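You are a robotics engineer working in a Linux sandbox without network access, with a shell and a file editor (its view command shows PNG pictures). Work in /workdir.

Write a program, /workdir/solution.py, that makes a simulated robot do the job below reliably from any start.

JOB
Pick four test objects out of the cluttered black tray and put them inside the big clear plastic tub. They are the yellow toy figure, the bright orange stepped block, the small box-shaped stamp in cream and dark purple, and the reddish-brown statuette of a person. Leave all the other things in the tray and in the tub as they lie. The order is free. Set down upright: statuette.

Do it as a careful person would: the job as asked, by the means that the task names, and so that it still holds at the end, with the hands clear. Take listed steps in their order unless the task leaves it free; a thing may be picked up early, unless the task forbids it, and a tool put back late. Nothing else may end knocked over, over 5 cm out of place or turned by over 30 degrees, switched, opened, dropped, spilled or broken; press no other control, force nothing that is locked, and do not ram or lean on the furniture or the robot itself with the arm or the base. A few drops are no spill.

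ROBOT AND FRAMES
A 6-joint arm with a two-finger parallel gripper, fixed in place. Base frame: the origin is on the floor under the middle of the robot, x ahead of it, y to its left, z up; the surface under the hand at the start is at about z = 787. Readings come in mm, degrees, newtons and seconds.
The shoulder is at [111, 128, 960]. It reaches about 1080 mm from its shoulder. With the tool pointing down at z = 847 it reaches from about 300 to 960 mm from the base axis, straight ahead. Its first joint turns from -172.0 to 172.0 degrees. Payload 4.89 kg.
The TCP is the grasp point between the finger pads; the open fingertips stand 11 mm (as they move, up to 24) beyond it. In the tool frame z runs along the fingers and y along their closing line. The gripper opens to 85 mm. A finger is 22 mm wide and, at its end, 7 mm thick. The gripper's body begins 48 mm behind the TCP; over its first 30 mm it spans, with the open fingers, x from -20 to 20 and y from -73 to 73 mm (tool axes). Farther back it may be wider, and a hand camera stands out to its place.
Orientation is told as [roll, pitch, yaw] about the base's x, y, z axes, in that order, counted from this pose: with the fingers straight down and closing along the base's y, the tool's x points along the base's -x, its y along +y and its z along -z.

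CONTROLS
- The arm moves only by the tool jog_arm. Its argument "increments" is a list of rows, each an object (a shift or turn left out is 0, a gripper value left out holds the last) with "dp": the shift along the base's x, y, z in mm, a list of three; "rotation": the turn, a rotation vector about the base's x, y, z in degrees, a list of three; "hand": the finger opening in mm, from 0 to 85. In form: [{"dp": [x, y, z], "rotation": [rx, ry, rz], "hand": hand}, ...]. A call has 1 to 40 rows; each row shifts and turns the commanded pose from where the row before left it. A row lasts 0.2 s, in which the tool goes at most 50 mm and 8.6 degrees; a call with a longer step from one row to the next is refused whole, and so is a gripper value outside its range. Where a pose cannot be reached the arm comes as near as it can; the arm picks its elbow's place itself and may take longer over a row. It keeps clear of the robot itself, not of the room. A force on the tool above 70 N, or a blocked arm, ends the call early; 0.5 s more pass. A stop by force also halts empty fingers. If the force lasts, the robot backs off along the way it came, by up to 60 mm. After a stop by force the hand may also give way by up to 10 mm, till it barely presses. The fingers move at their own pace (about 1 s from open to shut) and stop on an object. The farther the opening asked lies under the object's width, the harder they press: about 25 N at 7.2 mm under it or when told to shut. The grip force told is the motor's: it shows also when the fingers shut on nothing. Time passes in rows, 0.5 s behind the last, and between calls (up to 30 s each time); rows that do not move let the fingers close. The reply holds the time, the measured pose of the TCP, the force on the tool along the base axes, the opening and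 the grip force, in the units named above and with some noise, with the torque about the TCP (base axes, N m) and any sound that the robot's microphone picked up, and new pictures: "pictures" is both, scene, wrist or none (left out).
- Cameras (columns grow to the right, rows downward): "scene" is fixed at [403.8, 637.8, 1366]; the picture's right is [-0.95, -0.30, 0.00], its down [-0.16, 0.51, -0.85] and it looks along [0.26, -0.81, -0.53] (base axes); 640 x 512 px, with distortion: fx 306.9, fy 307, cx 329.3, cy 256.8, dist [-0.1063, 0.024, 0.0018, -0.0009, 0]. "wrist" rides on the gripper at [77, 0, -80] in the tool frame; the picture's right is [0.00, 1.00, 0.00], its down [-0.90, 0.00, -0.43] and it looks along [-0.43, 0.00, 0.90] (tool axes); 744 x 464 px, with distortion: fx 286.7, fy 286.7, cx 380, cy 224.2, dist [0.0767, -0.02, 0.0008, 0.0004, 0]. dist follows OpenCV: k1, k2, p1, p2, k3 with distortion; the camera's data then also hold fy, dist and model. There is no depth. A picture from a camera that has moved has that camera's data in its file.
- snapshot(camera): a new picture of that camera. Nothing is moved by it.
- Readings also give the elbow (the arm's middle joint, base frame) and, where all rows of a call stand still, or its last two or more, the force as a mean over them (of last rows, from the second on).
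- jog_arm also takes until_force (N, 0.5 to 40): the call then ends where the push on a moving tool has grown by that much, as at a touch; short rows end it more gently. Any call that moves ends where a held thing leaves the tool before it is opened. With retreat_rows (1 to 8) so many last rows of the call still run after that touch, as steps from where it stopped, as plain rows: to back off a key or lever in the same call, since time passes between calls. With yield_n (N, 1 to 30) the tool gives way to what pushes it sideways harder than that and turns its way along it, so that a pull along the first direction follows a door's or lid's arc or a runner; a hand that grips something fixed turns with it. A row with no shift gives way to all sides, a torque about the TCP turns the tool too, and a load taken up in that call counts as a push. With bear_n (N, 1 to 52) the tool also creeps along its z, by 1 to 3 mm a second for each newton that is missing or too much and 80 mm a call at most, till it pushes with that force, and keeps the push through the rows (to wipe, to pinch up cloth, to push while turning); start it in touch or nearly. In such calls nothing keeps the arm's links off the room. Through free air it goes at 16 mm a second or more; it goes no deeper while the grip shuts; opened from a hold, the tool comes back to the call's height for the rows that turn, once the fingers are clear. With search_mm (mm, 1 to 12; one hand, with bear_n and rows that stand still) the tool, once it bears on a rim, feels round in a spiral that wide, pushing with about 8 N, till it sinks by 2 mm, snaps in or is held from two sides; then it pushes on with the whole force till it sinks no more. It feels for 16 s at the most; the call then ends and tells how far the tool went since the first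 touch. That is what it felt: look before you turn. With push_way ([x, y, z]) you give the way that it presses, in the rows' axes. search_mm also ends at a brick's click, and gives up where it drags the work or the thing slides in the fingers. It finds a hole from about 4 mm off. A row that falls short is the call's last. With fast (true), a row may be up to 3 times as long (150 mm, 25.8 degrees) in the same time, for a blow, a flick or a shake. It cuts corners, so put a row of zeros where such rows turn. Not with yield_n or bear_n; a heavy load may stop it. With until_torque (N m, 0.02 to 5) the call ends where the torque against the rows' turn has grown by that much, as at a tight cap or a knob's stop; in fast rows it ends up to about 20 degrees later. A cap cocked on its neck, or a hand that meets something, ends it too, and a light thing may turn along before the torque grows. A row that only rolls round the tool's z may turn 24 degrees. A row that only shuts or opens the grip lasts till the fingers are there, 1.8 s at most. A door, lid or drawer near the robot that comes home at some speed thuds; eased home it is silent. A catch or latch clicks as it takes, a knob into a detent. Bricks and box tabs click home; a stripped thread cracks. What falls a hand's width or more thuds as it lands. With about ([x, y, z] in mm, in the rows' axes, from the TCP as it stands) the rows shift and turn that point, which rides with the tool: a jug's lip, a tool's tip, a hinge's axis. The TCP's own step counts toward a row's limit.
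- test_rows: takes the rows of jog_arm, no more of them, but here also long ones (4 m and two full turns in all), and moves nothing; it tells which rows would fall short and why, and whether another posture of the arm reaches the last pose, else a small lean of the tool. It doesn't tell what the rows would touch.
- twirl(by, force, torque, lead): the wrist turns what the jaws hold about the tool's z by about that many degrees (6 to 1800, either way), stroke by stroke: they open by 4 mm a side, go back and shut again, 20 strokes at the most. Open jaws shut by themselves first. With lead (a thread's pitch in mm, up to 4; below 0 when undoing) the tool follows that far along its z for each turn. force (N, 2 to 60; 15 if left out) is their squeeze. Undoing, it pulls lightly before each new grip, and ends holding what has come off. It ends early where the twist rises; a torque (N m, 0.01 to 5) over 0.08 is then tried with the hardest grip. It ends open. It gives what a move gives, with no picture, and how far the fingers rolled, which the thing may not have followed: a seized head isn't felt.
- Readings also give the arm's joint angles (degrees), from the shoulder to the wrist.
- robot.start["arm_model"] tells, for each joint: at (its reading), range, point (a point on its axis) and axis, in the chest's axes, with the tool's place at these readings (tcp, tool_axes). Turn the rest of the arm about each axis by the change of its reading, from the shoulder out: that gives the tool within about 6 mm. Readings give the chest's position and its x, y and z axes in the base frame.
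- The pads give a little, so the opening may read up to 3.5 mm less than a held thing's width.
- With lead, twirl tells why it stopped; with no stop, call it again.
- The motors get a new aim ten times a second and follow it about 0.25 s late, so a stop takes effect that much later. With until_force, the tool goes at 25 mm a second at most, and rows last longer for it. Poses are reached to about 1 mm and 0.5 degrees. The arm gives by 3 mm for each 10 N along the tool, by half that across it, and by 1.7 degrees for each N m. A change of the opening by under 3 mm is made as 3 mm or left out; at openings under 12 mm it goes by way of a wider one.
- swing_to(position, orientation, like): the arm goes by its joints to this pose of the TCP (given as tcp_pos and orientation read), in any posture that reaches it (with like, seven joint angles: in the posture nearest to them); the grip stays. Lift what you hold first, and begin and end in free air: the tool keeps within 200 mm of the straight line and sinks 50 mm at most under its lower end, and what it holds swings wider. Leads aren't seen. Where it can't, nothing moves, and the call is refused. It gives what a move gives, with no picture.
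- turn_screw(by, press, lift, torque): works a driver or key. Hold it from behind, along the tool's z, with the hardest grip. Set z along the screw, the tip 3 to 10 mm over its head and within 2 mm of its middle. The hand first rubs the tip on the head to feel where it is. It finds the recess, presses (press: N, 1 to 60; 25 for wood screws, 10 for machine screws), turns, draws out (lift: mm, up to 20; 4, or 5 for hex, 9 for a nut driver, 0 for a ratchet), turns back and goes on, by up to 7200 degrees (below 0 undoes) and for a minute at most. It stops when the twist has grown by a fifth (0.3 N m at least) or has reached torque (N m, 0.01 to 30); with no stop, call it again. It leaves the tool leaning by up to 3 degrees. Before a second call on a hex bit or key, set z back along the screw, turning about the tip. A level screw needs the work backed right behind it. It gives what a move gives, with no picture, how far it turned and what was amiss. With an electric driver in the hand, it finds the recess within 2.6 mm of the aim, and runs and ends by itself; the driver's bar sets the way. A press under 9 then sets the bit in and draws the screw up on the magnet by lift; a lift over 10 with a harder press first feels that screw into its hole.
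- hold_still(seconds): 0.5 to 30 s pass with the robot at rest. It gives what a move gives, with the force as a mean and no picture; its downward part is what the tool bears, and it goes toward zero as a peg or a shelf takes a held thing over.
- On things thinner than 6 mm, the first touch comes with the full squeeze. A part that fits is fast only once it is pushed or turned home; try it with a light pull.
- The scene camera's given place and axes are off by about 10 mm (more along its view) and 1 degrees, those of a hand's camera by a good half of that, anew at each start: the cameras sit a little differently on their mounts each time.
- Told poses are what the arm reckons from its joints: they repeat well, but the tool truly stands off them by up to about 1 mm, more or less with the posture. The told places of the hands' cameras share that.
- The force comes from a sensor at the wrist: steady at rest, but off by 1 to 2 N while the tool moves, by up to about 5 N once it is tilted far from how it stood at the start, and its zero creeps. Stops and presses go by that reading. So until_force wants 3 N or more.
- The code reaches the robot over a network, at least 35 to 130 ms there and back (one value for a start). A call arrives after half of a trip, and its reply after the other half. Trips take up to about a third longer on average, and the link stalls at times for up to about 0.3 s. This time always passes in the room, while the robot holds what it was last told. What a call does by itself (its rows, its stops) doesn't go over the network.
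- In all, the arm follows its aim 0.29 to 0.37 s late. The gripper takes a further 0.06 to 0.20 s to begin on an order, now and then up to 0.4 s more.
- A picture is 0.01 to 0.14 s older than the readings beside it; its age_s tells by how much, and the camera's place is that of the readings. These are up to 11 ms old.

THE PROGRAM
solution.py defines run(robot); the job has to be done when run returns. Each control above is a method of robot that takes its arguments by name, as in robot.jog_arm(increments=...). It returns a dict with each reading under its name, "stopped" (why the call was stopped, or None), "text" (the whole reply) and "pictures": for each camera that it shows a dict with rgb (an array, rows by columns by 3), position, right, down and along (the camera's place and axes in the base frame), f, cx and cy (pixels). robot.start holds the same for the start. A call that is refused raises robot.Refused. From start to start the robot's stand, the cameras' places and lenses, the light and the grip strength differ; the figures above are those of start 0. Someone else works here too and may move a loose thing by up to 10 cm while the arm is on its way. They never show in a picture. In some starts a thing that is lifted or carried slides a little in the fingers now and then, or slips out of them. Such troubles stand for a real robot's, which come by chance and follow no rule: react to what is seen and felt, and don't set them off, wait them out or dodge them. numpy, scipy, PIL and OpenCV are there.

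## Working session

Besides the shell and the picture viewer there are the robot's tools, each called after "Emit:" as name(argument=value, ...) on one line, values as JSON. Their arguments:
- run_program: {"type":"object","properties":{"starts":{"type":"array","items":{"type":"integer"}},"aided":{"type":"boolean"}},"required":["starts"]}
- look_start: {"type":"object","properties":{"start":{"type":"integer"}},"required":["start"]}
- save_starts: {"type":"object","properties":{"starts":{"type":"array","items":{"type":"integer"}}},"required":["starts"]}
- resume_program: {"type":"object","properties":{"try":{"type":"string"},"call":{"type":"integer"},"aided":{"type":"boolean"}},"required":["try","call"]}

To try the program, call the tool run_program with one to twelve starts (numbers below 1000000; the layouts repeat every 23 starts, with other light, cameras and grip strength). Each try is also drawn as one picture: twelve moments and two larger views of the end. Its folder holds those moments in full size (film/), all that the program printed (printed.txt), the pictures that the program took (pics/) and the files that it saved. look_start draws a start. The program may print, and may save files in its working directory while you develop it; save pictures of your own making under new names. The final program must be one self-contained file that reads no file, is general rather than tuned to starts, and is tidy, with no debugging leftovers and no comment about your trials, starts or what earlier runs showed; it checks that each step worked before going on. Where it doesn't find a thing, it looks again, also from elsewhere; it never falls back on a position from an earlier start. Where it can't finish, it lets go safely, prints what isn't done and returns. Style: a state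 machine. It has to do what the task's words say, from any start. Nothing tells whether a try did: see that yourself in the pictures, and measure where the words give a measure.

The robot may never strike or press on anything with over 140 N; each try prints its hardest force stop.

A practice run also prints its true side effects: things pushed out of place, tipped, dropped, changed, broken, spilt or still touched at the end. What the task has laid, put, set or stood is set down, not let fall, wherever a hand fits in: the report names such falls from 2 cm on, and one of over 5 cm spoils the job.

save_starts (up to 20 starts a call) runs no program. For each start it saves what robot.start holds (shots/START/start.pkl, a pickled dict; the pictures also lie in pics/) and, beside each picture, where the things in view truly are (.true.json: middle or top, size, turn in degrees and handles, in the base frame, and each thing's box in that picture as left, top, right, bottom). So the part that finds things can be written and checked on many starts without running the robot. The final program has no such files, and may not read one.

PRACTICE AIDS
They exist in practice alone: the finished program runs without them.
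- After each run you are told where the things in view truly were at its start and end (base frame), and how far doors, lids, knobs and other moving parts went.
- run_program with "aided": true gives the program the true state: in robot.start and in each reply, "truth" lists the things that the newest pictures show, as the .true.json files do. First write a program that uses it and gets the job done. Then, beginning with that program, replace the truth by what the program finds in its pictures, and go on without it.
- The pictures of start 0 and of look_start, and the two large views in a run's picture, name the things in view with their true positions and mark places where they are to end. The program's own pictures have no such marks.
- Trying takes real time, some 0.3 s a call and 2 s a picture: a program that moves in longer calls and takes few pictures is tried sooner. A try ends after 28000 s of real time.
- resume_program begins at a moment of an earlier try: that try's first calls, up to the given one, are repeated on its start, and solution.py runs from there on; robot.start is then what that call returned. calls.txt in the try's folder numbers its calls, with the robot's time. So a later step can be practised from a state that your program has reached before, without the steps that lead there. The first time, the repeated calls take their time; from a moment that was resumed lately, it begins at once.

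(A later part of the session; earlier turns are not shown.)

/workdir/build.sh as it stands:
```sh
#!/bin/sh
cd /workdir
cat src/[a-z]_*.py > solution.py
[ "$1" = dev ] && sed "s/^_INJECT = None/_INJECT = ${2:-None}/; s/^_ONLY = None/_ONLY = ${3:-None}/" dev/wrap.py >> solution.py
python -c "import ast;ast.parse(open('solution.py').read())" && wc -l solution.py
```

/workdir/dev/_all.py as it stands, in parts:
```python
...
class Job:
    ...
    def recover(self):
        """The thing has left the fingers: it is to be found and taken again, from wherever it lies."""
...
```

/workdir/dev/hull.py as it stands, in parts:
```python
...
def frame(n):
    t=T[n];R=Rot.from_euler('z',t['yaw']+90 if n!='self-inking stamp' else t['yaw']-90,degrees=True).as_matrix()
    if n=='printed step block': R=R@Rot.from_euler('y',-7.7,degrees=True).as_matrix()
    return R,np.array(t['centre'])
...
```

```bash
cd /workdir && cat src/d_find.py src/e_world.py
```

```text
# ---------------------------------------------------------------- finding the things

def band(values, low, high, soft):
    """1 between low and high, 0 outside, with soft borders."""
    return np.clip(np.minimum(values - low, high - values) / soft + 0.5, 0, 1)


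def balanced(view):
    return blur(np.float32(view.rgb), 0.7) * view.camera.balance


def hsv(view):
    hue, saturation, value = cv2.split(cv2.cvtColor(view.layer(balanced), cv2.COLOR_RGB2HSV))
    return (hue + 120) % 360 - 120, saturation, value


def colour_match(view, colour):
    """How well each pixel matches the colour, from 0 to 1."""
    hue, sat, value = view.layer(hsv)
    red = hue - 18 * (sat - 0.6)        # sheen turns the hue of red things as it pales them
    if colour == 'orange':
        deep = np.maximum(sat - 0.8, 0)
        match = band(red, 2.3 - 35 * deep, 10.5 + 60 * deep, 2.5) * band(sat, 0.48, 2, 0.1)
    elif colour == 'brown':
        match = band(red, 10.8, 22, 2.5) * band(sat, 0.23, 0.84, 0.08)
    elif colour == 'yellow':
        match = band(hue, 43 - 40 * np.maximum(sat - 0.6, 0), 64, 5) * band(sat, 0.38, 2, 0.12)
    elif colour == 'purple':
        match = band(hue, -80, -25, 14) * band(sat, 0.07, 0.3, 0.04)
    elif colour == 'cream':
        match = band(hue, 14, 60, 14) * band(sat, 0.045, 0.2, 0.03) * band(value, 50, 999, 30)
    else:
        return 0.5 * band(sat, -1, 0.35, 0.1)
    own = match * value
    return match * band(value, 16, 999, 10) * np.minimum(own / (0.6 * cv2.dilate(own, np.ones((3, 3))) + 1e-3), 1)


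def evidence(view, thing, sigma):
    """For and against each of the thing's colours, in light and in shade, stacked in one tall picture."""
    key = (thing.name, sigma)
    if key not in view.layers:
        dark = band(view.layer(hsv)[2], -99, 36, 20)
        sheets = []
        for colour in thing.colours:
            lit = 2 * colour_match(view, colour) - 1
            shaded = np.maximum(lit, 0.9 * dark - 1)
            sheets += [np.pad(blur(sheet * view.layer(uncovered), sigma), ((1, 1), (0, 0))) for sheet in (lit, shaded)]
        view.layers[key] = np.int16(np.vstack(sheets) * 1000)
    return view.layers[key]


def outlook(thing, view, poses, count):
    """Where the thing's points show in the view at each pose, and the solid angle that each fills."""
    points, normals = thing.points[:count], thing.normals[:count]
    relative = np.float32(inverse(view.eye) @ poses)
    seen = placed(relative, points)
    eyes = -np.einsum('nij,ni->nj', axes(relative), spot(relative))
    facing = np.maximum(eyes @ normals.T - np.sum(points * normals, 1), 0)
    square = np.einsum('npi,npi->np', seen, seen)
    solid = facing / (square * np.sqrt(square)) * thing.visible[np.argmax(eyes @ SIGHTS.T, 1), :count]
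    return *view.camera.pixels(seen), solid * (4 / count)


def agreement(thing, views, poses, count, sigma, centre):
    """How much of its own colours the thing's outline would hold at each pose; about 1 at best."""
    total = np.zeros(len(poses))
    for first in range(0, len(poses), 200):
        some = poses[first:first + 200]
        sideways = some[:, 2, :3] @ thing.normals[:count].T < 0.4
        for view in views:
            sheet = 2 * thing.labels[:count] + (sideways | view.shaded)
            columns, rows, solid = outlook(thing, view, some, count)
            height = view.camera.shape[0]
            found = lookup(evidence(view, thing, sigma), columns, rows.clip(-1, height) + 1 + sheet * (height + 2))
            total[first:first + 200] += np.sum(found * solid, 1) * norm(spot(view.eye) - centre) ** 2
    return total / (1000 * len(views))


def purity(thing, views, at):
    """The mean evidence over what shows of the thing at this pose, from -1 to 1."""
    centre, shown = spot(at), 0.05 * len(views)
    for view in views:
        columns, rows, solid = outlook(thing, view, at[None], 1200)
        solid = solid * (np.array(thing.colours)[thing.labels[:1200]] != 'dark')
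        shown += np.sum(lookup(view.layer(uncovered), columns, rows) * solid) * norm(spot(view.eye) - centre) ** 2
    return agreement(thing, views, at[None], 1200, 1, centre)[0] * len(views) / shown


def convincing(thing, views, at):
    return agreement(thing, views, at[None], 1200, 1, spot(at))[0] > 0.1 and purity(thing, views, at) > 0.1


def forget(views, everything=False):
    """Frees the evidence that was worked out from the views, or all their layers."""
    for view in views:
        view.layers = {key: layer for key, layer in view.layers.items() if callable(key) and not everything}


def climb(score, seeds, reach, rounds, trials=24, shrink=0.8):
    """Random search from each seed; reach is the first spread of turns and shifts, in the base frame
    (six numbers) or as a matrix whose rows are the free ways. Gives poses and scores, best first."""
    random = np.random.default_rng(0)
    reach = np.diag(reach) if np.ndim(reach) == 1 else np.array(reach)
    poses, every = seeds.copy(), np.arange(len(seeds))
    for k in range(rounds):
        steps = random.standard_normal((trials // 2, len(reach))) @ reach * shrink ** k
        steps = np.vstack([np.zeros(6), steps, -steps])
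        scores = score(nudged(poses[:, None], steps).reshape(-1, 4, 4)).reshape(len(poses), -1)
        order = np.argsort(-scores, 1)
        blend = nudged(poses, steps[order[:, :max(3, trials // 6)]].mean(1))
        poses = np.where((score(blend) > scores.max(1))[:, None, None], blend, nudged(poses, steps[order[:, 0]]))
    scores = score(poses)
    order = every[np.argsort(-scores)]
    return poses[order], scores[order]


def nudged(poses, steps):
    return pose(turn(steps[..., :3]) @ axes(poses), spot(poses) + steps[..., 3:])


def distinct(poses, count, degrees):
    """The first poses that are turned by so much against each other."""
    kept, free = [], np.ones(len(poses), bool)
    while free.any() and len(kept) < count:
        kept.append(free.argmax())
        free &= np.einsum('nij,ij->n', axes(poses), axes(poses[kept[-1]])) < 1 + 2 * np.cos(np.radians(degrees))
    return poses[kept]


def fitness(thing, views, centre, count, sigma):
    """A score for poses of a thing that lies somewhere: it likes to rest flat and can't sink in the table."""
    def score(poses):
        lowest = np.min(poses[:, 2, :3] @ thing.points[:300].T, 1) + poses[:, 2, 3]
        return (agreement(thing, views, poses, count, sigma, centre)
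                - 0.01 * np.maximum(TABLE - 2 - lowest, 0) - 0.001 * np.minimum(thing.tilt(poses), 20))
    return score


def likeliest(thing, views, poses):
    """The pose that suits the views best; one that lies flat is preferred to one that needs a support."""
    scores = fitness(thing, views, spot(poses).mean(0), 2400, 1)(poses)
    return poses[np.argmax(scores + 0.07 * np.abs(scores) * (thing.tilt(poses) < 7))]


def refine(thing, views, seeds):
    """The best pose near the seeds."""
    centre = spot(seeds[0])
    poses, _ = climb(fitness(thing, views, centre, 700, 2), seeds, [5, 5, 5, 3, 3, 3], 9)
    best = likeliest(thing, views, poses)
    return climb(fitness(thing, views, centre, 2400, 1), best[None], [2, 2, 2, 1, 1, 1], 12, 30, 0.85)[0][0]


def fit(thing, views, centre):
    """The best pose of a thing that lies about there, in whatever way."""
    ups = np.vstack([thing.rests, sphere_points(90)])
    rotations = (yawed(np.arange(0, 360, 15))[:, None] @ turn(shortest_turn(ups, UP))).reshape(-1, 3, 3)
    seeds = pose(rotations, centre - rotations @ thing.middle)
    rough = fitness(thing, views, centre, 220, 3.5)
    seeds = distinct(seeds[np.argsort(-rough(seeds))], 50, 24)
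    seeds, _ = climb(rough, seeds, [8, 8, 8, 7, 7, 8], 7, 18)
    return refine(thing, views, distinct(seeds, 8, 15))


def mottle(thing, view, at):
    """How badly the shading on the thing's belly suits its form at this pose; NaN if too little of it shows."""
    points, normals = thing.belly
    facing = np.sum(unit(placed(inverse(at), spot(view.eye)[None]) - points) * normals, 1)
    own = view.sample(colour_match(view, thing.colours[0]) * view.layer(uncovered), placed(at, points))
    used = (facing > 0.5) & (own > 0.5)
    if used.sum() < 300:
        return np.nan
    points, normals = points[used], normals[used]
    shades = np.log(view.sample(view.layer(hsv)[2], placed(at, points)) + 5)
    terms = np.c_[np.ones(len(points)), points[:, :2], normals, normals[:, :1] * normals[:, :2]]
    return np.log(np.abs(shades - terms @ np.linalg.lstsq(terms, shades, rcond=None)[0]).mean() + 1e-4)


def sided(thing, views, at):
    """A thing with a belly has the same outline face up and face down: its shading tells which it is."""
    if not len(thing.belly[0]):
        return at
    twins = np.array([at, refine(thing, views, (at @ pose(turn([180, 0, 0]), np.zeros(3)))[None])])
    contrasts = [mottle(thing, view, twins[0]) - mottle(thing, view, twins[1]) for view in views]
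    known = [0, 0] if thing.pose is None else thing.moved(thing.pose, twins) < 15
    return twins[int(np.nansum(contrasts) + 0.4 * known[1] > 0.4 * known[0])]


LEVEL = np.eye(6)[2:5]       # the ways in which a thing can move on a floor


def seated(thing, views, at, floor):
    """The pose made exact if the thing lies flat, and if it lies on the floor at this height."""
    if thing.tilt(at) > 9:
        return at
    rest = thing.rests[angle(thing.rests, at[2, :3]).argmin()]
    flat, z = pose(axes(at) @ turn(shortest_turn(rest, at[2, :3])), spot(at)), floor - np.min(thing.skin @ rest)
    flat[2, 3] = z if abs(z - at[2, 3]) < 7 else at[2, 3] - 1.5
    score = fitness(thing, views, spot(at), 2400, 1)
    poses, scores = climb(score, flat[None], 1.5 * LEVEL, 8)
    return poses[0] if scores[0] > 0.85 * score(at[None])[0] else at


def overlap(thing, view):
    """A score for poses of a thing that is close to the camera: the evidence within its outline, as a share
    of all that speaks for it in the picture."""
    height, width = view.camera.shape
    sheets = evidence(view, thing, 1.5).reshape(-1, 2, height + 2, width).mean(1, np.float32)[:, 1:-1:3, ::3]
    sheets /= max(sheets.max(0).clip(0).sum(), 1e5)

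    def score(poses):
        seen = placed(np.float32(inverse(view.eye) @ poses), thing.scales.reshape(-1, 3))
        corners = np.int32(np.stack(view.camera.pixels(seen), -1) * (8 / 3)).reshape(len(poses), len(thing.scales), -1, 2)
        depths, scores = norm(seen).reshape(corners.shape[:3]).mean(2), []
        for outlines, order in zip(corners, np.argsort(-depths)):
            canvas = np.zeros(sheets.shape[1:], np.uint8)
            for k in order:
                cv2.fillConvexPoly(canvas, cv2.convexHull(outlines[k]), thing.scale_labels[k] + 1, cv2.LINE_4, 3)
            scores.append(sum(np.sum(sheet, where=canvas == k) for k, sheet in enumerate(sheets, 1)))
        return np.array(scores)
    return score


def displacement(thing, view):
    """How far from its last place the thing shows in this one view."""
    score = overlap(thing, view)
    seeds = shifted(thing.pose, at_level(lattice(*[np.arange(-48, 49, 12)] * 2).reshape(-1, 2), 0))
    here = climb(score, thing.pose[None], 1.5 * LEVEL, 4, 12)[1][0]
    poses, scores = climb(score, seeds[np.argsort(-score(seeds))[:3]], [[6], [5], [5]] * LEVEL, 7, 12)
    if here <= 0:
        return np.inf
    return thing.moved(thing.pose, poses[0]) if scores[0] > 1.15 * here else 0


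def in_hand(thing, view, tool, grasp):
    """The tool's pose in the thing's frame, as the thing now sits between the pads."""
    expected, fits = tool @ inverse(grasp.hold), overlap(thing, view)
    pivot, (across, closing, ahead) = placed(expected, grasp.patch[None])[0], axes(tool).T
    swings = turn(np.outer(np.arange(-96, 97, 12), closing))
    seeds = pose(swings @ axes(expected), pivot + swings @ (spot(expected) - pivot))
    seeds = shifted(seeds[:, None], -np.outer(np.arange(-7, 36, 7), UP)).reshape(-1, 4, 4)
    scale = max(fits(seeds).max(), 0.02)

    def score(poses):
        return fits(poses) / scale - 0.002 * thing.moved(expected, poses)

    play = 1 + abs(view.gap - grasp.width) / 4
    ways = [np.r_[5 * closing, 0, 0, 0], np.r_[0, 0, 0, 3 * across], np.r_[0, 0, 0, 4 * ahead],
            np.r_[0, 0, 0, 0.5 * play * closing], np.r_[0.7 * play * across, 0, 0, 0], np.r_[0.7 * play * ahead, 0, 0, 0]]
    poses, _ = climb(score, seeds[np.argsort(-score(seeds))[:4]], ways, 4, 18)
    poses, scores = climb(score, poses[:1], 0.7 * np.array(ways), 12, 24, 0.88)
    return inverse(poses[0]) @ tool if scores[0] > score(expected[None])[0] + 0.02 else grasp.hold


ROOM = np.float32(lattice(np.arange(170, 1200, 8), np.arange(-760, 680, 8), np.arange(TABLE + 12, TABLE + 130, 12)))


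def votes(thing, views):
    """For each place over the table, how much the views agree that the thing's colours show there."""
    total, seen = 0, 0.5
    for view in views:
        match = sum(colour_match(view, colour) * (0.5 if colour == 'cream' else 1)
                    for colour in thing.colours if colour != 'dark')
        sigma = 9 * view.camera.matrix[0, 0] / (view.eye[2, 3] - TABLE)
        free = view.layer(uncovered)
        both = view.sample(blur(np.dstack([np.float32(match) * free, free]), sigma), ROOM)
        total, seen = total + both[..., 0], seen + both[..., 1]
    return ndimage.gaussian_filter((total / (seen + 1)) ** 2, 1)


def peaks(volume, count):
    """The middles of the strongest heaps of votes."""
    volume, found = volume.copy(), []
    floor = max(0.003, 0.12 * volume.max())
    while len(found) < count and volume.max() > floor:
        top = np.unravel_index(volume.argmax(), volume.shape)
        near = norm(ROOM[..., :2] - ROOM[top][:2]) < 45
        weight = np.maximum(volume[near] - 0.5 * volume[top], 0)
        found.append(weight @ ROOM[near] / weight.sum())
        volume[near] = 0
    return found


# ---------------------------------------------------------------- the tub, the tray and what is in the way

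def bright_lines(view):
    grey = np.log(blur(np.float32(view.rgb).min(2), 0.8) + 10)
    ridge = cv2.morphologyEx(grey, cv2.MORPH_TOPHAT, cv2.getStructuringElement(cv2.MORPH_ELLIPSE, (9, 9)))
    return blur(np.float32(band(ridge, 0.12, 9, 0.15) * (blur(view.layer(hsv)[1], 3) < 0.25)), 1)


def dark_edges(view):
    grey = np.log(blur(np.float32(view.rgb).max(2), 1) + 6)
    edge = band(np.hypot(cv2.Sobel(grey, -1, 1, 0), cv2.Sobel(grey, -1, 0, 1)), 0.4, 99, 0.5)
    return edge * band(cv2.erode(grey, np.ones((7, 7))), -9, np.percentile(grey, 45), 0.2)


def steep(view):
    """The uncovered pixels that look well down."""
    rays = view.camera.rays(lattice(np.arange(4, view.camera.shape[0], 8), np.arange(4, view.camera.shape[1], 8))[..., ::-1])
    slant = angle(rays @ axes(view.eye).T, -UP).reshape(len(range(4, view.camera.shape[0], 8)), -1)
    return view.layer(uncovered) * cv2.resize(np.float32(band(slant, -99, 48, 10)), view.camera.shape[::-1])


def along(corners, z, weight, inset=0):
    """Marks every 4 mm along a line of corners, inset to its right: x, y, z and weight."""
    marks = []
    for a, b in zip(np.array(corners[:-1], float), np.array(corners[1:], float)):
        way = unit(b - a)
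        marks += [(*(a + t * way + inset * way[::-1] * (1, -1)), z, weight) for t in np.arange(20, norm(b - a) - 20, 4)]
    return marks


CELL = 2.0
MAP = np.float32(lattice(np.arange(100, 1300, CELL), np.arange(-840, 760, CELL)))


class Bin:
    """The tub or the tray: the outlines and heights of its floor and rim, the width of its lip, the power by
    which its walls curve up, and the marks by which it is found."""

    def __init__(self, name, foot, rim, floor, top, lip, curve, marks, layer):
        self.name, self.foot, self.rim, self.floor, self.top = name, foot, rim, floor, top
        self.lip, self.curve = lip, curve
        self.marks, self.layer = np.array(marks), layer
        self.pose = self.depth = self.heights = None

    def score(self, views, poses):
        points, total, seen = placed(poses, self.marks[:, :3]), 0, 0
        for view in views:
            free = view.sample(view.layer(steep), points)
            total = total + (view.sample(view.layer(self.layer), points) * free) @ self.marks[:, 3]
            seen = seen + free.sum(1)
        return total / (seen + 0.2 * len(self.marks) * len(views))

    def search(self, views):
        """Finds it anywhere on the table; tells whether it did."""
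        coarse, size, levels, guesses = MAP[::3, ::3], 3 * CELL, {}, []
        for z in set(self.marks[:, 2]):
            points = at_level(MAP, TABLE + z)
            free = [view.sample(view.layer(steep), points) for view in views]
            total = sum(view.sample(view.layer(self.layer), points) * f for view, f in zip(views, free))
            levels[z] = np.pad(blur(total / (sum(free) + 1), 2)[::3, ::3], 64)
        for yaw in np.arange(0, 360, 2):
            cells, fits = np.rint(self.marks[:, :3] @ yawed(yaw).T / size).astype(int) + 64, 0
            for z, level in levels.items():
                pattern, own = np.zeros((129, 129), np.float32), self.marks[:, 2] == z
                np.add.at(pattern, (cells[own, 0], cells[own, 1]), self.marks[own, 3])
                fits = fits + cv2.matchTemplate(level, pattern, cv2.TM_CCORR)
            guesses.append((fits.max(), pose(yawed(yaw), [*coarse[np.unravel_index(fits.argmax(), fits.shape)], TABLE])))
        seeds = distinct(np.array([at for _, at in sorted(guesses, key=lambda guess: -guess[0])]), 5, 3)
        self.pose, strength = self.settle(views, seeds)
        return strength > 0.12

    def settle(self, views, seeds):
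        poses, scores = climb(lambda poses: self.score(views, poses), seeds, [[0.7], [4], [4]] * LEVEL, 14)
        return poses[0], scores[0]

    def track(self, views):
        """Finds it anew near where it was."""
        seeds = shifted(self.pose, at_level(lattice(*[np.arange(-105, 106, 5)] * 2).reshape(-1, 2), 0))
        self.pose, _ = self.settle(views, np.vstack([self.pose[None], seeds[np.argsort(-self.score(views, seeds))[:2]]]))
        self.stand()

    def inside(self, points):
        """How far inside the floor's outline the points lie."""
        return -polygon_distance(placed(self.pose, np.pad(self.foot, ((0, 0), (0, 1))))[:, :2], points[..., :2])

    def stand(self):
        """Works out its floor and walls on the map."""
        self.depth = self.inside(MAP)
        beyond = polygon_distance(placed(self.pose, np.pad(self.rim, ((0, 0), (0, 1))))[:, :2], MAP)
        slope = np.clip(self.depth / np.minimum(self.depth + np.minimum(beyond, 0), -1e-3), 0, 1) * (self.depth < 0)
        self.heights = np.where(beyond < self.lip, TABLE + self.floor + slope ** self.curve * (self.top - self.floor), 0)


def make_bins():
    foot = [(270, -192), (-277, -160), (-280, 181), (268, 165)]
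    shoulder = [(260, -214), (-289, -182), (-296, 203), (60, 193.5)]
    rim = [(260, -222), (-291, -189), (-300, 212), (60, 201)]
    tub = Bin('clear tub', foot, [(280, -215), (-285, -182), (-292, 204), (280, 186)], 3, 137, 17, 1,
              along(foot + foot[:1], 4, 1) + along(shoulder, 89, 1) + along(rim, 134, 1), bright_lines)
    edge = [(250, -216), (0, -208.5), (-251.5, -198), (-249, 207), (0, 214), (252, 214), (250, -216)]
    tray = Bin('black tray', [(222, -186), (-222, -168), (-220, 176), (222, 188)],
               [(238, -204), (-240, -187), (-238, 196), (240, 203)], 16, 76, 14, 5,
               along(edge, 75, 1.5) + along(edge, 75, -0.75, 8) + along(edge, 75, -0.75, -8)
               + along([(-222, -180), (-219, 170)], 18, 1), dark_edges)
    return tub, tray


def clear_of(view, things):
    """The pixels that show neither the gripper nor one of these things."""
    free = view.layer(uncovered).copy()
    for thing in things:
        points = placed(thing.pose, thing.points[:800])
        radii = 1.5 + 4.2 * view.camera.matrix[0, 0] / norm(points - spot(view.eye))
        for column, row, radius in zip(*view.pixels(points), radii):
            cv2.circle(free, (round(column), round(row)), round(radius), 0, -1)
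    return free


def relief(views, things, flat):
    """Heights over the cells at which three views show the same pattern or colour; 0 where they don't."""
    def mean(image):
        return cv2.blur(image, (5, 5))

    levels = np.arange(TABLE, TABLE + 130, 3)
    images = [np.dstack([np.sqrt(blur(view.layer(balanced), 0.7) + 8), clear_of(view, things)]) for view in views]
    pattern, colour = np.zeros((2,) + flat.shape[:2] + levels.shape, np.float32)
    trios = list(itertools.combinations(range(len(views)), 3))
    for k, z in enumerate(levels):
        samples = [view.sample(image, at_level(flat, z)) for view, image in zip(views, images)]
        tones, means = [np.ascontiguousarray(sample[..., :3]) for sample in samples], [mean(sample) for sample in samples]
        tints = [unit(tone) for tone in tones]

        def together(i, j):
            return (mean(np.einsum('xyc,xyc->xy', tones[i], tones[j]))
                    - np.einsum('xyc,xyc->xy', means[i][..., :3], means[j][..., :3]))

        gains = [(means[i][..., 3] > 0.99) / np.sqrt(together(i, i) + 0.06) for i in range(len(views))]
        vivid = [(tint.sum(2) < 1.724) & (tone.sum(2) > 18) & (sample[..., 3] > 0.99)
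                 for tint, tone, sample in zip(tints, tones, samples)]
        alike, same = {}, {}
        for i, j in itertools.combinations(range(len(views)), 2):
            apart = 2 - 2 * np.einsum('xyc,xyc->xy', tints[i], tints[j])
            alike[i, j] = together(i, j) * gains[i] * gains[j] - 6 * mean(apart)
            same[i, j] = vivid[i] & vivid[j] & (apart < 0.006)
        for i, j, h in trios:
            pattern[..., k] = np.maximum(pattern[..., k], np.min([alike[i, j], alike[i, h], alike[j, h]], 0))
            colour[..., k] += same[i, j] & same[i, h] & same[j, h]
    best, heights = pattern.max(2), levels[pattern.argmax(2)]
    rival = np.where(np.abs(levels - heights[..., None]) > 9, pattern, 0).max(2)
    sharp = (best > 0.72) & (best > rival + 0.1)
    plain = (colour ** 2 @ levels) / np.maximum((colour ** 2).sum(2), 1) * (colour.sum(2) >= 3)
    heights = np.where(sharp, heights, plain)
    around = np.lib.stride_tricks.sliding_window_view(np.pad(heights, 2), (5, 5))
    return heights * ((np.abs(around - heights[..., None, None]) < 7).sum((2, 3)) >= 10)


def hull(views, things, flat, floor):
    """Heights up to which something may stand over the cells, from where the views see the bare floor.
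    The floor has the commonest look at the given points; glare and thin lines pass for floor too."""
    levels = floor[0, 2] + np.arange(2, 125, 5)
    bare, seen = np.zeros((2,) + flat.shape[:2] + levels.shape, np.float32)
    for view in views:
        image, free = cv2.medianBlur(view.layer(balanced), 5), clear_of(view, things)
        colours = view.sample(image, floor)[view.sample(free, floor) > 0.99]
        colours = colours[np.ptp(colours, axis=1) < 0.18 * colours.max(1)]
        if len(colours) > 50:
            ratio = (image + 6) / (np.median(colours, 0) + 6)
            brightness = ratio.mean(2)
            like = (brightness > 0.8) & (np.ptp(ratio, axis=2) < (0.06 + 0.08 * band(brightness, 1.3, 99, 0.3)) * brightness)
            like = cv2.morphologyEx(np.float32(like), cv2.MORPH_CLOSE, np.ones((3, 3)))
            both = np.dstack([like * free, free])
            for k, z in enumerate(levels):
                sample = view.sample(both, at_level(flat, z))
                bare[..., k] += sample[..., 0]
                seen[..., k] += sample[..., 1]
    heights = np.where(bare > np.clip(0.3 * seen, 0.5, 1.7), 0, levels + 3).max(2)
    open_floor = bare[..., 0] > np.maximum(0.65 * seen[..., 0], 1.7)
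    return cv2.morphologyEx(np.float32(heights * ~open_floor), cv2.MORPH_OPEN, np.ones((3, 3)))


def cells(points):
    index = np.rint((points[..., :2] - MAP[0, 0]) / CELL).astype(int)
    return index[..., 0].clip(0, MAP.shape[0] - 1), index[..., 1].clip(0, MAP.shape[1] - 1)


def window(points, margin):
    """The part of the map round these points."""
    points = np.reshape(points, (-1, np.shape(points)[-1]))[:, :2]
    low, high = cells(points.min(0) - margin), cells(points.max(0) + margin)
    return slice(low[0], high[0] + 1), slice(low[1], high[1] + 1)


def disc(radius):
    return cv2.getStructuringElement(cv2.MORPH_ELLIPSE, (2 * round(radius / CELL) + 1,) * 2)


def tops(points):
    """The points as heights on the map."""
    heights = np.zeros(MAP.shape[:2], np.float32)
    np.maximum.at(heights, cells(points), points[:, 2])
    return heights


class Space:
    """How far a point is, sideways, from anything that reaches up to its height; negative inside."""

    def __init__(self, heights, part):
        heights, self.corner = heights[part], np.r_[MAP[part][0, 0], TABLE - 4]
        levels = np.arange(TABLE - 4, max(heights.max(), TABLE) + 6, CELL)
        self.values = np.zeros(heights.shape + levels.shape, np.int8)
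        for k, z in enumerate(levels):
            taken = np.uint8(heights > z - 2)
            outside, inside = (CELL * cv2.distanceTransform(mask, cv2.DIST_L2, 5).clip(0, 30) for mask in (1 - taken, taken))
            self.values[..., k] = np.where(taken, -np.minimum(inside - 1, heights - z + 3), outside - 1)

    def __call__(self, points):
        index = np.moveaxis(np.rint((points - self.corner) / CELL).astype(np.int32), -1, 0)
        return self.values.take(np.ravel_multi_index(index, self.values.shape, mode='clip'))


class World:
    """Heights of all that the hand has to keep off."""

    def __init__(self):
        self.tub, self.tray = make_bins()
        self.things = make_things()
        self.clutter, self.contents = np.zeros((2,) + MAP.shape[:2], np.float32)

    def placed_things(self, gone=()):
        return [thing for thing in self.things if thing.pose is not None and thing not in gone]

    def ground(self):
        return np.maximum(np.maximum(self.tub.heights, self.tray.heights), TABLE)

    def firm(self, gone=()):
        """The walls and the known things."""
        return np.max([self.ground()] + [tops(placed(thing.pose, thing.skin)) for thing in self.placed_things(gone)], 0)

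    def loose(self):
        """The other things, as far as the pictures tell."""
        return np.maximum(self.clutter, self.contents)

    def sense_clutter(self, views, middle):
        part = window(middle, 120)
        known = ((self.tub.heights > 0) & (self.tub.depth < 4)) | ((self.tray.heights > 0) & (self.tray.depth < 0))
        for thing in self.placed_things():
            known |= tops(placed(thing.pose, thing.skin)) > 0
        heights = relief(views, self.placed_things(), MAP[part]) * (1 - cv2.dilate(np.uint8(known), disc(4))[part])
        self.clutter[part] = heights * (heights > self.ground()[part] + 6)

    def sense_floor(self, views, area, z):
        """Maps what stands on a plain floor at height z."""
        part, things = window(MAP[area], 0), self.placed_things()
        heights = np.zeros_like(self.contents)
        heights[part] = hull(views, things, MAP[part], at_level(MAP[area][::15], z))
        heights = cv2.morphologyEx(heights * area, cv2.MORPH_CLOSE, disc(10))
        if heights.any():
            part = window(MAP[heights > 0], 10)
            surface = relief(views[:6], things, MAP[part])
            surface = cv2.dilate(cv2.morphologyEx(np.float32(surface), cv2.MORPH_CLOSE, disc(12)), disc(4))
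            broad = cv2.morphologyEx(np.uint8(surface > 0), cv2.MORPH_OPEN, disc(24)) > 0
            heights[part][broad] = np.minimum(heights[part], surface + 5)[broad]
        self.contents[area], self.clutter[area] = heights[area], 0
```

```bash
cd /workdir && cat src/f_plan.py; cat dev/wrap.py dev/lg.sh dev/ed.py
```

```text
# ---------------------------------------------------------------- planning

def hand_points(gap):
    """Points on the fingers, the palm, the gripper's body and the camera, in the tool's frame."""
    points = []
    for half, outline in finger_parts(gap):
        rim = np.linspace(outline, np.roll(outline, 1, 0), 4, endpoint=False).reshape(-1, 2)
        points += [np.insert(rim, 0, x, 1) for x in (-half, half)] + [np.insert(outline, 0, 0, 1)]
    points.append(lattice([-18, -6, 6, 18], [-20, -10, 0, 10, 20], [-48]).reshape(-1, 3))
    around = yawed(np.arange(0, 360, 24))[:, 0]
    points += [radius * around + z * UP for radius, z in ((38, -60), (38, -85), (40, -110), (45, -140), (45, -175))]
    cube = lattice(*[[-1, 0, 1]] * 3).reshape(-1, 3)
    return np.vstack(points + [22 * cube + (77, 0, -81), 16 * cube[::2] + (-48, 0, -115)])


STEEPEST = 68.0      # the most that the tool leans
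BARRED = 1e5         # the cost of a pose on a route that the arm can't take
RELEASE = 10.0       # how much wider than a thing the fingers open to let go of it
HANDS = np.float32([hand_points(gap) for gap in range(0, 88, 2)])


def hand(gaps):
    return HANDS[np.rint(np.clip(gaps, 0, OPEN) / 2).astype(int)]


def settable(thing, holds, widths, up):
    """Whether the thing, held so, can lie on a floor with this side up: the hand comes from above, and the
    fingertips stay off the floor."""
    rise = up @ axes(holds)
    tips = (spot(holds) @ up + fingertip(widths) * rise[..., 2] - 11 * np.abs(rise[..., 0])
            - (widths / 2 + 8) * np.abs(rise[..., 1]))
    return (rise[..., 2] < -np.cos(np.radians(STEEPEST))) & (tips > np.min(thing.points @ up) + 3)


def pinches_along(thing, frame):
    """The firm pinches with the tool's axes along this frame of the thing: rows of the TCP, the middle of the
    pressed patch, the width, and how far the thing may slide before it is lost."""
    local = thing.skin @ frame
    corner = local.min(0) - (10, 0, 36)
    index = np.rint((local - corner) / 2).astype(int)
    faces = np.full((2, index[:, 0].max() + 6, index[:, 2].max() + 18), -999, np.float32)
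    for face, side in zip(faces, (1, -1)):
        np.maximum.at(face, (index[:, 0], index[:, 2]), side * local[:, 1])
    pads = np.lib.stride_tricks.sliding_window_view(faces[..., :-2], (11, 19), (1, 2))[:, ::2]
    touch = pads.max((3, 4))
    patch = (pads >= touch[..., None, None] - 1.5).all(0)[..., 2:-2, :-2]
    swept = ndimage.maximum_filter1d(np.maximum.accumulate(faces, 2), 15, 1)[:, 5:-5:2, 20:]
    width = touch.sum(0)
    i, j = np.nonzero((patch.sum((2, 3)) >= 6) & (width > 8) & (width < 76) & (swept.sum(0) < width + 3))
    patch, width = patch[i, j], width[i, j]
    tips = np.stack([corner[0] + 4 * i + 10, (touch[0] - touch[1])[i, j] / 2, corner[2] + 2 * j + 36], 1)
    pad = lattice(np.arange(-6, 7, 2), [0], np.arange(-36, -3, 2))[:, 0]
    middles = tips + np.einsum('nuw,uwc->nc', patch, pad) / patch.sum((1, 2))[:, None]
    tcps = tips - np.multiply.outer(fingertip(width), UP)
    free = thing.distance((hand(width + 10) + tcps[:, None] + 2 * UP) @ frame.T).min(1) > 2
    return np.c_[tcps @ frame.T, middles @ frame.T, width, 36 - 2 * patch.any(1).argmax(1)][free]


class Pinches:
    """All the ways in which the fingers can take a thing, in its own frame."""

    def __init__(self, thing):
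        y = np.eye(3)[1]
        frames = np.vstack([turn(shortest_turn(y, axis)) @ turn(np.outer(np.arange(0, 360, 15), y))
                            for axis in thing.pinch_axes])
        found = [pinches_along(thing, frame) for frame in frames]
        ways = np.repeat(np.arange(len(frames)), [len(rows) for rows in found])
        ways, rows = np.r_[ways, ways + len(frames)], np.vstack(found * 2)
        self.holds = pose(np.vstack([frames, frames @ yawed(180)])[ways], rows[:, :3])
        self.patches, self.widths, self.depths = rows[:, 3:6], rows[:, 6], rows[:, 7]
        self.kinds = 64 * ways + sum(settable(thing, self.holds, self.widths, up) * 2 ** k
                                     for k, up in enumerate(thing.rests))
        self.doubts = 14.0 * (np.abs(self.holds[:, :3, 1]).max(1) < 0.99)

    def doubt(self, grasp, amount):
        """Makes this grasp and those like it less welcome."""
        apart = norm(spot(self.holds) - spot(grasp.hold)) / 20 + angle(self.holds[:, :3, 2], grasp.hold[:3, 2]) / 50
        alike = np.abs(self.holds[:, :3, 1] @ grasp.hold[:3, 1]) > 0.9
        self.doubts += amount * alike * np.maximum(1 - apart, 0)


Grasp = collections.namedtuple('Grasp', 'merit tool hold patch width opening')
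Berth = collections.namedtuple('Berth', 'merit thing grasp pose')


def clearance(space, poses, points):
    """The least room round the points at each of the poses."""
    room = np.zeros(len(poses))
    for first in range(0, len(poses), 400):
        some = slice(first, first + 400)
        room[some] = space(placed(np.float32(poses[some]), points[some] if points.ndim == 3 else points)).min(1)
    return room


def lack(room, wanted):
    return np.maximum(wanted - room, 0)


def tightness(room):
    return 0.6 * lack(room, 11) + 1.5 * lack(room, 3) + 10 * lack(room, -3)


class Planner:
    """Finds routes and grasps in the world as it stands, without the things that are gone."""

    def __init__(self, arm, world, gone=()):
        self.arm, self.firm, self.loose = arm, world.firm(gone), world.loose()
        in_tray = world.tray.depth > 0
        heights = np.max([self.firm, self.loose, np.where(in_tray, TABLE + world.tray.top + 12, TABLE + 15)], 0)
        self.ceiling = cv2.dilate(np.float32(heights), disc(12)) + 32
        ball = 82 ** 2 - np.sum(lattice(*[4 * CELL * np.arange(-10, 11)] * 2) ** 2, -1)
        self.over_wrist = ndimage.grey_dilation(ndimage.maximum_filter(heights, 4)[2::4, 2::4], footprint=ball > 0,
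                                                structure=np.sqrt(np.abs(ball)))
        awkward = in_tray | (norm(MAP - arm.base[:2]) < 400)
        self.delicate = cv2.dilate(np.float32(awkward + 2 * (world.contents > 0) * (world.tub.depth > 0)), disc(20))

    def feasible(self, tools, spare=0):
        """Whether the arm reaches the poses with its wrist clear of the room."""
        joints = self.arm.posture(tools)[4]
        rows, columns = cells(joints)
        return self.arm.reaches(tools, spare) & np.all(joints[..., 2] > self.over_wrist[rows // 4, columns // 4], 0)

    def route(self, start, end, gap, load=None):
        """The cost and the poses of a way from above start to above end, with the load's points in the
        tool's frame. It keeps low and carries nothing over other things where it needn't."""
        a, b = self.arm.coordinates(start), self.arm.coordinates(end)
        count = int(max(norm(b[:2] - a[:2]) / (45 if load is None else 24), norm(b[3:] - a[3:]) / 7)) + 3
        t = np.linspace(0, 1, count)[:, None]
        line = a + t * (b - a)
        bends = lattice(*[np.arange(-4, 5)] * 2).reshape(-1, 2) * min(110, norm(b[:2] - a[:2]) / 4)
        aside = bends @ (3 * t * (1 - t) * np.c_[1 - t, t]).T
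        tools = pose(turn(line[:, 3:] * (1, 1, 0)) @ yawed(line[:, 5]) @ DOWN,
                     line[:, :3] + aside[..., None] * unit(np.cross((b - a)[:3], UP)))
        points = placed(np.float32(tools), hand(gap) if load is None else np.vstack([hand(gap), load]))
        need = spot(tools)[..., 2] + np.max(self.ceiling[cells(points)] - points[..., 2], -1)
        steps = norm(np.diff(spot(tools)[..., :2], axis=1, prepend=spot(tools)[:, :1, :2]))
        run = np.cumsum(steps, 1)
        slack = 0.8 * np.maximum(np.abs(run[:, None] - run[..., None]) - 30, 0)
        spot(tools)[..., 2] = np.maximum(spot(tools)[..., 2], np.max(need[:, None] - slack, -1))
        cost = run[:, -1] + np.abs(np.diff(spot(tools)[..., 2], axis=1)).sum(1) / 2 + norm(b[3:] - a[3:]) / 2
        if load is not None:
            cost += 4 * np.sum(self.delicate[cells(points[..., -len(load):, :])].mean(-1) * steps, 1)
        cost += BARRED * np.sum(~self.feasible(tools), 1)
        return cost.min(), tools[cost.argmin()]

    def grasps(self, thing, at, steepest=STEEPEST):
        """The best grasp of each kind on the thing at this pose, best first."""
        pinches = thing.pinches
        tools = at @ pinches.holds
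        levers = norm(((pinches.patches - thing.middle) @ axes(at).T)[:, :2])
        merits = pinches.depths - lack(pinches.depths, 18) - 0.4 * levers - 0.12 * lean(tools) - pinches.doubts
        used = np.flatnonzero((lean(tools) < steepest) & settable(thing, pinches.holds, pinches.widths, at[2, :3]))
        used = used[self.feasible(tools[used], 4) & self.feasible(shifted(tools[used], 110 * UP))]
        tools, merits, widths = tools[used], merits[used], pinches.widths[used]
        part = window(spot(at), 230)
        firm, loose = Space(self.firm, part), Space(self.loose, part)

        def trouble(poses, gaps):
            room = clearance(firm, poses, hand(gaps))
            return (np.where(room < 2, np.inf, 2.5 * lack(room, 6))
                    + 2 * lack(clearance(loose, poses, hand(gaps)), 5))

        openings = np.minimum(widths + [[20], [14], [10]], OPEN)
        troubles = np.array([np.max([trouble(backed(tools, back), gaps) for back in (0, 14, 28, 45)], 0)
                             + 0.4 * lack(gaps - widths, 20) for gaps in openings])
        merits = merits - np.maximum(troubles.min(0), trouble(tools, widths))
        order = np.argsort(-merits)[:np.isfinite(merits).sum()]
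        order = order[np.sort(np.unique(pinches.kinds[used][order], return_index=True)[1])]
        return [Grasp(merits[k], tools[k], pinches.holds[used[k]], pinches.patches[used[k]], widths[k],
                      openings[troubles[:, k].argmin(), k]) for k in order]

    def drag(self, thing):
        """For a thing that is hemmed in: where the shut fingertips press on it, and the shift that frees it."""
        points, centre = placed(thing.pose, thing.skin), thing.centre()
        top = points[np.argmax(points[:, 2] - 0.4 * norm((points - centre)[:, :2]))]
        space = Space(np.maximum(self.firm, self.loose), window(centre, 330))
        leans = turn(np.multiply.outer([0, 18, 35], yawed(np.arange(0, 360, 45))[:, 0]))
        rotations = (leans[:, :, None] @ yawed(np.arange(0, 360, 30)) @ DOWN).reshape(-1, 3, 3)
        tips = hand(0) @ rotations.swapaxes(1, 2)
        tools = pose(rotations, at_level(top[:2] - fingertip(0) * rotations[:, :2, 2], 0))
        spot(tools)[:, 2] = top[2] - tips[..., 2].min(1)
        found = []
        for shift in np.multiply.outer([35, 60, 90], yawed(np.arange(0, 360, 24))[:, 0]).reshape(-1, 3):
            steps = np.outer(np.linspace(0, 1, 6), shift)
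            room = clearance(space, shifted(thing.pose, steps + 8 * UP), thing.points[:400])
            if room.min() >= min(room[0], 0) - 1 and room[-1] > room[0]:
                path = shifted(tools, np.vstack([steps, 50 * UP])[:, None])
                hand_room = clearance(space, path.reshape(-1, 4, 4), hand(0)).reshape(path.shape[:2]).min(0)
                usable = (hand_room > 2) & self.feasible(path, 4).all(0)
                grasps = self.grasps(thing, shifted(thing.pose, shift)) if usable.any() else []
                if grasps:
                    merits = np.where(usable, -tightness(hand_room) - 0.3 * lean(tools), -np.inf)
                    found.append((grasps[0].merit + merits.max() - norm(shift) / 20, tools[merits.argmax()], shift))
        return max(found, key=lambda drag: drag[0])[1:] if found else None


def needs(berth):
    """The points that the thing and the hand take up at a berth."""
    fingers = hand(berth.grasp.width + RELEASE)
    return np.vstack([placed(berth.pose, berth.thing.points[:150]),
                      placed(berth.pose @ berth.grasp.hold, fingers[fingers[:, 2] > -100])])


def clash(thing, poses, later):
    """How much the thing at each of the poses is in the way of the later berths."""
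    total = np.zeros(len(poses))
    for berth in later:
        near = norm(spot(poses) - spot(berth.pose)) < thing.radius + 100
        total[near] += np.minimum(tightness(clearance(thing.distance, inverse(poses[near]), needs(berth)) - 2), 80)
    return total


class Floor:
    """A level floor on which things are to be set down."""

    def __init__(self, planner, area, z, stride):
        self.planner, self.z = planner, z
        self.space = Space(np.maximum(planner.firm, planner.loose), window(MAP[area], 150))
        spots = MAP[::stride, ::stride][area[::stride, ::stride]]
        self.spots = spots[(self.space(at_level(spots, z + 8)) > 12) & (norm(spots - planner.arm.base[:2]) < 1060)]

    def room(self, thing, poses, count):
        return clearance(self.space, shifted(poses, 8 * UP), thing.points[:count])

    def resting(self, thing, up):
        """The thing's free poses with this side up."""
        rotations = yawed(np.arange(0, 360, 10)) @ turn(shortest_turn(up, UP))
        poses = pose(rotations[:, None], at_level(self.spots, self.z - np.min(thing.skin @ up))).reshape(-1, 4, 4)
        for count in (12, 60):
            poses = poses[self.room(thing, poses, count) > -2]
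        return poses

    def merits(self, thing, poses, grasp):
        tools, merits = poses @ grasp.hold, np.full(len(poses), -np.inf)
        used = self.planner.feasible(tools, 5)
        used[used] = self.planner.feasible(shifted(tools[used], 70 * UP))
        poses, tools, fingers = poses[used], tools[used], hand(grasp.width + RELEASE)
        hand_room = np.minimum(clearance(self.space, tools, fingers), clearance(self.space, backed(tools, 25), fingers[::2]))
        merits[used] = (grasp.merit - tightness(self.room(thing, poses, 300)) - tightness(hand_room)
                        - 0.15 * lean(tools) - norm(spot(tools) - spot(grasp.tool)) / 150
                        - np.maximum(norm(spot(tools) - self.planner.arm.base) - 800, 0) / 25
                        - sum(3 * lack(thing.moved(at, poses), 20) for at in thing.blocked))
        return merits

    def berths(self, thing, grasps, ups):
        """The best berths that differ in place or turn, best first."""
        found = {}
        for up in ups:
            fitting = sorted((grasp for grasp in grasps if settable(thing, grasp.hold, grasp.width, up)),
                             key=lambda grasp: 0.25 * angle(grasp.hold[:3, 2], -up) - grasp.merit)[:6]
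            poses = self.resting(thing, up) if fitting else None
            for grasp in fitting:
                merits = self.merits(thing, poses, grasp)
                for k in np.flatnonzero(merits > grasp.merit - 90):
                    heading = np.arctan2(*(axes(poses[k]) @ grasp.hold[:3, 1])[:2]) % np.pi
                    key = (*spot(poses[k])[:2] // 24, heading // 0.53)
                    if key not in found or found[key].merit < merits[k]:
                        found[key] = Berth(merits[k], thing, grasp, poses[k])
        return sorted(found.values(), key=lambda berth: -berth.merit)[:150]

    def adjusted(self, berth, later):
        """The berth moved to where it has the most room."""
        def merits(poses):
            return self.merits(berth.thing, poses, berth.grasp) - clash(berth.thing, poses, later)

        poses, _ = climb(merits, berth.pose[None], [[5], [4], [4]] * LEVEL, 8, 40)
        return berth._replace(merit=self.merits(berth.thing, poses, berth.grasp)[0], pose=poses[0])

    def way_to(self, berth):
        grasp = berth.grasp
        return self.planner.route(grasp.tool, berth.pose @ grasp.hold, grasp.width, carried(berth.thing, grasp.hold))

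    def stopovers(self, thing, grasps, up):
        """Berths with this side up from which the thing can be taken on, each with the merit of both steps."""
        amiss = angle(thing.rests[:, None], thing.ends).min(1)
        onward = amiss < max(angle(up, thing.ends).min() - 30, 1)
        berths, found = self.berths(thing, grasps, [up]), []
        while berths and len(found) < 5:
            berth = berths[0]
            if self.way_to(berth)[0] < BARRED:
                sequels = [grasp.merit - 0.7 * angle(grasp.hold[:3, 2], -rest) - 0.5 * degrees
                           for grasp in self.planner.grasps(thing, berth.pose)
                           for rest, degrees in zip(thing.rests[onward], amiss[onward])
                           if settable(thing, grasp.hold, grasp.width, rest)]
                found.append((berth.merit + max(sequels, default=-300), berth))
            berths = [other for other in berths if norm(turn_vector(axes(other.pose) @ axes(berth.pose).T)) > 35]
        return found

    def pack(self, choices):
        """From lists of berths for things that follow each other, the first thing's berth that suits all best,
        and those that it leaves to the others; None if it has none."""
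        sets, totals = np.zeros((1, 0), int), np.zeros(1)
        for k, berths in enumerate(choices):
            sums = totals[:, None] + [berth.merit for berth in berths]
            for j, earlier in enumerate(choices[:k]):
                poses = np.array([berth.pose for berth in earlier])
                sums -= np.array([clash(earlier[0].thing, poses, [berth]) for berth in berths]).T[sets[:, j]]
            best = np.argsort(-sums, None)[:8000]
            sets, totals = np.c_[sets[best // len(berths)], best % len(berths)], sums.ravel()[best]
        found = []
        for k in np.sort(np.unique(sets[:, 0], return_index=True)[1]):
            first, *later = [berths[i] for berths, i in zip(choices, sets[k])]
            rest = totals[k] - first.merit + clash(first.thing, first.pose[None], later)[0]
            first = self.adjusted(first, later)
            rest -= clash(first.thing, first.pose[None], later)[0]
            cost = self.way_to(first)[0]
            if cost < BARRED:
                found.append((first.merit + rest - cost / 150, first, later))
            if len(found) == 8:
                break
        return max(found, key=lambda plan: plan[0])[1:] if found else (None, [])


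def carried(thing, hold):
    return placed(inverse(hold), thing.points[:120])


# ==== development wrapper ====
import pickle, time, traceback, resource, builtins
np.set_printoptions(precision=1, suppress=True, linewidth=200)
_NAMES = {'orange': 'printed step block', 'yellow': 'toy figure', 'cream': 'self-inking stamp', 'reddish-brown': 'printed statuette'}
_S = dict(log=None, truth={}, replies=[], job=None, pics=0, events=[])
import os
_INJECT = None
_ONLY = None
_RNG = np.random.default_rng(int(''.join(filter(str.isdigit, os.getcwd().split('/')[-1])) or 0)); _S['drops'] = {}
def _log(*a): builtins.print(*a, file=_S['log'], flush=True)
def _vec(T): return np.r_[spot(T), turn_vector(axes(T))].round(1)
def _true(th):
    t = _S['truth'].get(_NAMES[th.name.split()[0]])
    return t and (t['centre'], t['yaw'], t['tilt'])
class _Robot:
    def __init__(s, r):
        s.r, s.start, s.Refused = r, r.start, r.Refused
        if 'wrist' not in s.start['pictures']: s.start = dict(r.start, **r.jog_arm(increments=STILL * 2, pictures='wrist'))
        s.keep(s.start, None)
    def keep(s, reply, k):
        for t in reply.get('truth', []):
            if 'size' in t: _S['truth'][t['name']] = t
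        r = dict(reply); r['pictures'] = {c: {a: b for a, b in p.items() if a != 'rgb'} for c, p in reply['pictures'].items()}
        _S['replies'].append((k, r))
        if reply.get('stopped'): _log('     stop', len(_S['replies']) - 1, reply['stopped'][:70], reply['tcp_pos'], reply['contact_force'], 'gap', reply['finger_gap'])
        if 'thud' in reply.get('text', ''): _log('     THUD')
    def jog_arm(s, **k):
        job, rows = _S['job'], k['increments']
        if _INJECT and job and job.holding and _S['state'] == 'carry' and len(rows) > 8 and 'until_force' not in k:
            n = _S['drops'][job.thing.name] = _S['drops'].get(job.thing.name, 0) + 1
            if _RNG.random() < (_INJECT[job.world.things.index(job.thing)] if n == 1 else 0.1):
                i = _RNG.integers(0, len(rows) - 3); rows = [dict(r) for r in rows[:i + 3]]; rows[i]['hand'] = min(85, job.arm.gap + 14)
                s.keep(s.r.jog_arm(increments=rows), k); r = dict(s.r.jog_arm(increments=[{'hand': 0}] + STILL * 2))
                r['stopped'] = 'PRACTICE DROP'; _S['events'].append('DROP'); s.keep(r, k); return r
        r = s.r.jog_arm(**k); s.keep(r, k); return r
def _state(name):
    f = getattr(Job, name)
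    def g(self):
        a = self.arm; _S['job'], _S['state'] = self, name
        if name == 'survey' and _ONLY: self.queue = [self.world.things[k] for k in _ONLY]
        _log(f"{name:9s} {self.thing.name[-9:] if self.thing else ''} call {len(_S['replies']) - 1} t {a.reply['clock']} cpu {time.process_time():.0f} mem {resource.getrusage(0).ru_maxrss >> 10}", a.coordinates(a.at).round(), 'gap', a.gap)
        _S['events'].append(name[:4] if name not in ('choose', 'aim', 'lift', 'carry', 'release', 'grip', 'plan', 'approach') else '')
        n = f(self)
        if name in ('plan', 'aim') and self.berth:
            b = self.berth; g_ = b.grasp
            _log(f'     grasp {g_.merit:.0f}', a.coordinates(g_.tool).round(), 'hold', _vec(g_.hold), f'w {g_.width:.0f} o {g_.opening:.0f} berth {b.merit:.0f}', a.coordinates(b.pose @ g_.hold).round(),
                 'room', self.floor.room(b.thing, b.pose[None], 900), clearance(self.floor.space, (b.pose @ g_.hold)[None], hand(g_.width + RELEASE)))
            if name == 'aim': _log('     held', _vec(a.at @ inverse(g_.hold)), 'true', _true(b.thing))
        if name == 'plan': pickle.dump(dict(firm=np.int16(self.world.firm()), loose=np.int16(self.world.loose()), poses=[t.pose for t in self.world.things], bins=[self.tub.pose, self.tray.pose], error=self.camera.error, balance=self.camera.balance), open(f"w{len(_S['replies']) - 1}.pkl", 'wb'))
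        if name == 'survey':
            _log('     bins', _vec(self.tub.pose), _vec(self.tray.pose), 'cam', _vec(self.camera.error))
            for t in self.world.things: _log('     rough', t.name[-9:], t.pose is not None and _vec(t.pose), _true(t))
        return n
    g.__name__ = name; setattr(Job, name, g)
for _n in [n for n in 'survey choose search inspect plan approach grip drag lift aim carry let_go set_down release verify recover put_off give_up review finish'.split() if hasattr(Job, n)]: _state(_n)
_conv, _disp, _loc = convincing, displacement, Job.locate
def convincing(thing, views, at):
    ok = _conv(thing, views, at); score = agreement(thing, views, at[None], 1200, 1, spot(at))[0]; _log(f'       fit {thing.name[-9:]} score {score:.2f} purity {purity(thing, views, at):.2f}', _vec(at), ok); return ok
def displacement(thing, view):
    d = _disp(thing, view); _log(f'     displacement {d:.1f} purity {purity(thing, [view], thing.pose):.2f}', _true(thing)); return d
def _locate(self, thing, *a):
    ok = _loc(self, thing, *a); _log('     located', ok, thing.name[-9:], thing.pose is not None and _vec(thing.pose), 'true', _true(thing)); return ok
Job.locate = _locate
_run = run
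def run(robot):
    _S['log'] = open('log.txt', 'w')
    try: _run(_Robot(robot))
    except Exception:
        _log(traceback.format_exc()); print('EXC', traceback.format_exc()[-300:])
    pickle.dump(_S['replies'], open('replies.pkl', 'wb'))
    print(' '.join(e for e in _S['events'] if e))
#!/bin/sh
# compact log: lg.sh run from_call to_call
python - "$@" <<'PY'
import sys,re
L=open(f'/workdir/runs/{sys.argv[1]}/log.txt').read().split('\n');a,b=int(sys.argv[2]),int(sys.argv[3]);on=False;fits=len(sys.argv)>4
for l in L:
    m=re.match(r'(\w+) +(.*?) ?call (\d+) t ([\d.]+) cpu \d+ mem \d+ (.*)',l)
    if m:
        on=a<=int(m.group(3))<=b
        if m.group(1) in('choose','lift','grip','carry','release','approach'): continue
        l=f'{m.group(1)} {m.group(2)[-5:]} {m.group(3)} {m.group(5)}'
    if ' fit ' in l and not fits: continue
    if 'displacement 0.0' in l: continue
    l=re.sub(r'stopped in row \d+: the (force on the tool changed.*?|held thing left.*?) \[',lambda m:m.group(1)[:5]+' [',l)
    l=re.sub(r'(?<=\d)\.0?(?=[ \],)])','',l);l=re.sub(r'(-?\d+)\.\d(?=[ \],)])',r'\1',l);l=re.sub(r' +',' ',l).replace('[ ','[').replace(' ]',']').replace(', ',' ').replace('-0 ','0 ')
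    if on: print(l)
PY
def sub(p,*pairs):
    p='/workdir/'+p;s=open(p).read()
    for a,b in pairs:
        assert s.count(a)==1,(p,a,s.count(a))
        s=s.replace(a,b)
    open(p,'w').write(s)
def cut(p,a,b,new):
    "replace from marker a up to marker b"
    p='/workdir/'+p;s=open(p).read();assert s.count(a)==1,(a,s.count(a))
    i=s.index(a);j=len(s) if b is None else s.index(b,i)
    open(p,'w').write(s[:i]+new+s[j:])
```

```bash
cd /workdir && python - <<'EOF'
p='src/a_base.py'; s=open(p).read()
doc='''"""Moves four test objects from the black tray into the clear tub, and stands the statuette upright there.

All is seen with the hand camera. The tub, the tray and the four things are found by fitting models of their
shapes to pictures from several places; what else lies about goes into a height map. Grasps, routes and places
in the tub (berths) are planned against that map. The class Job is the state machine:

    survey > choose > inspect > plan > approach > grip > lift > aim > carry > set_down > release > verify > choose
    and, when no thing is left, review > finish

A thing that is not where it was, or has left the fingers, leads back to inspect, by way of search or recover.
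Lengths are in mm, angles in degrees, and poses are 4 x 4 matrices in the base frame.
"""
'''
if not s.startswith('"""'): open(p,'w').write(doc+s)
EOF
./build.sh dev "(0.6,0.6,0.6,0.6)"
```

```text
1896 solution.py
```

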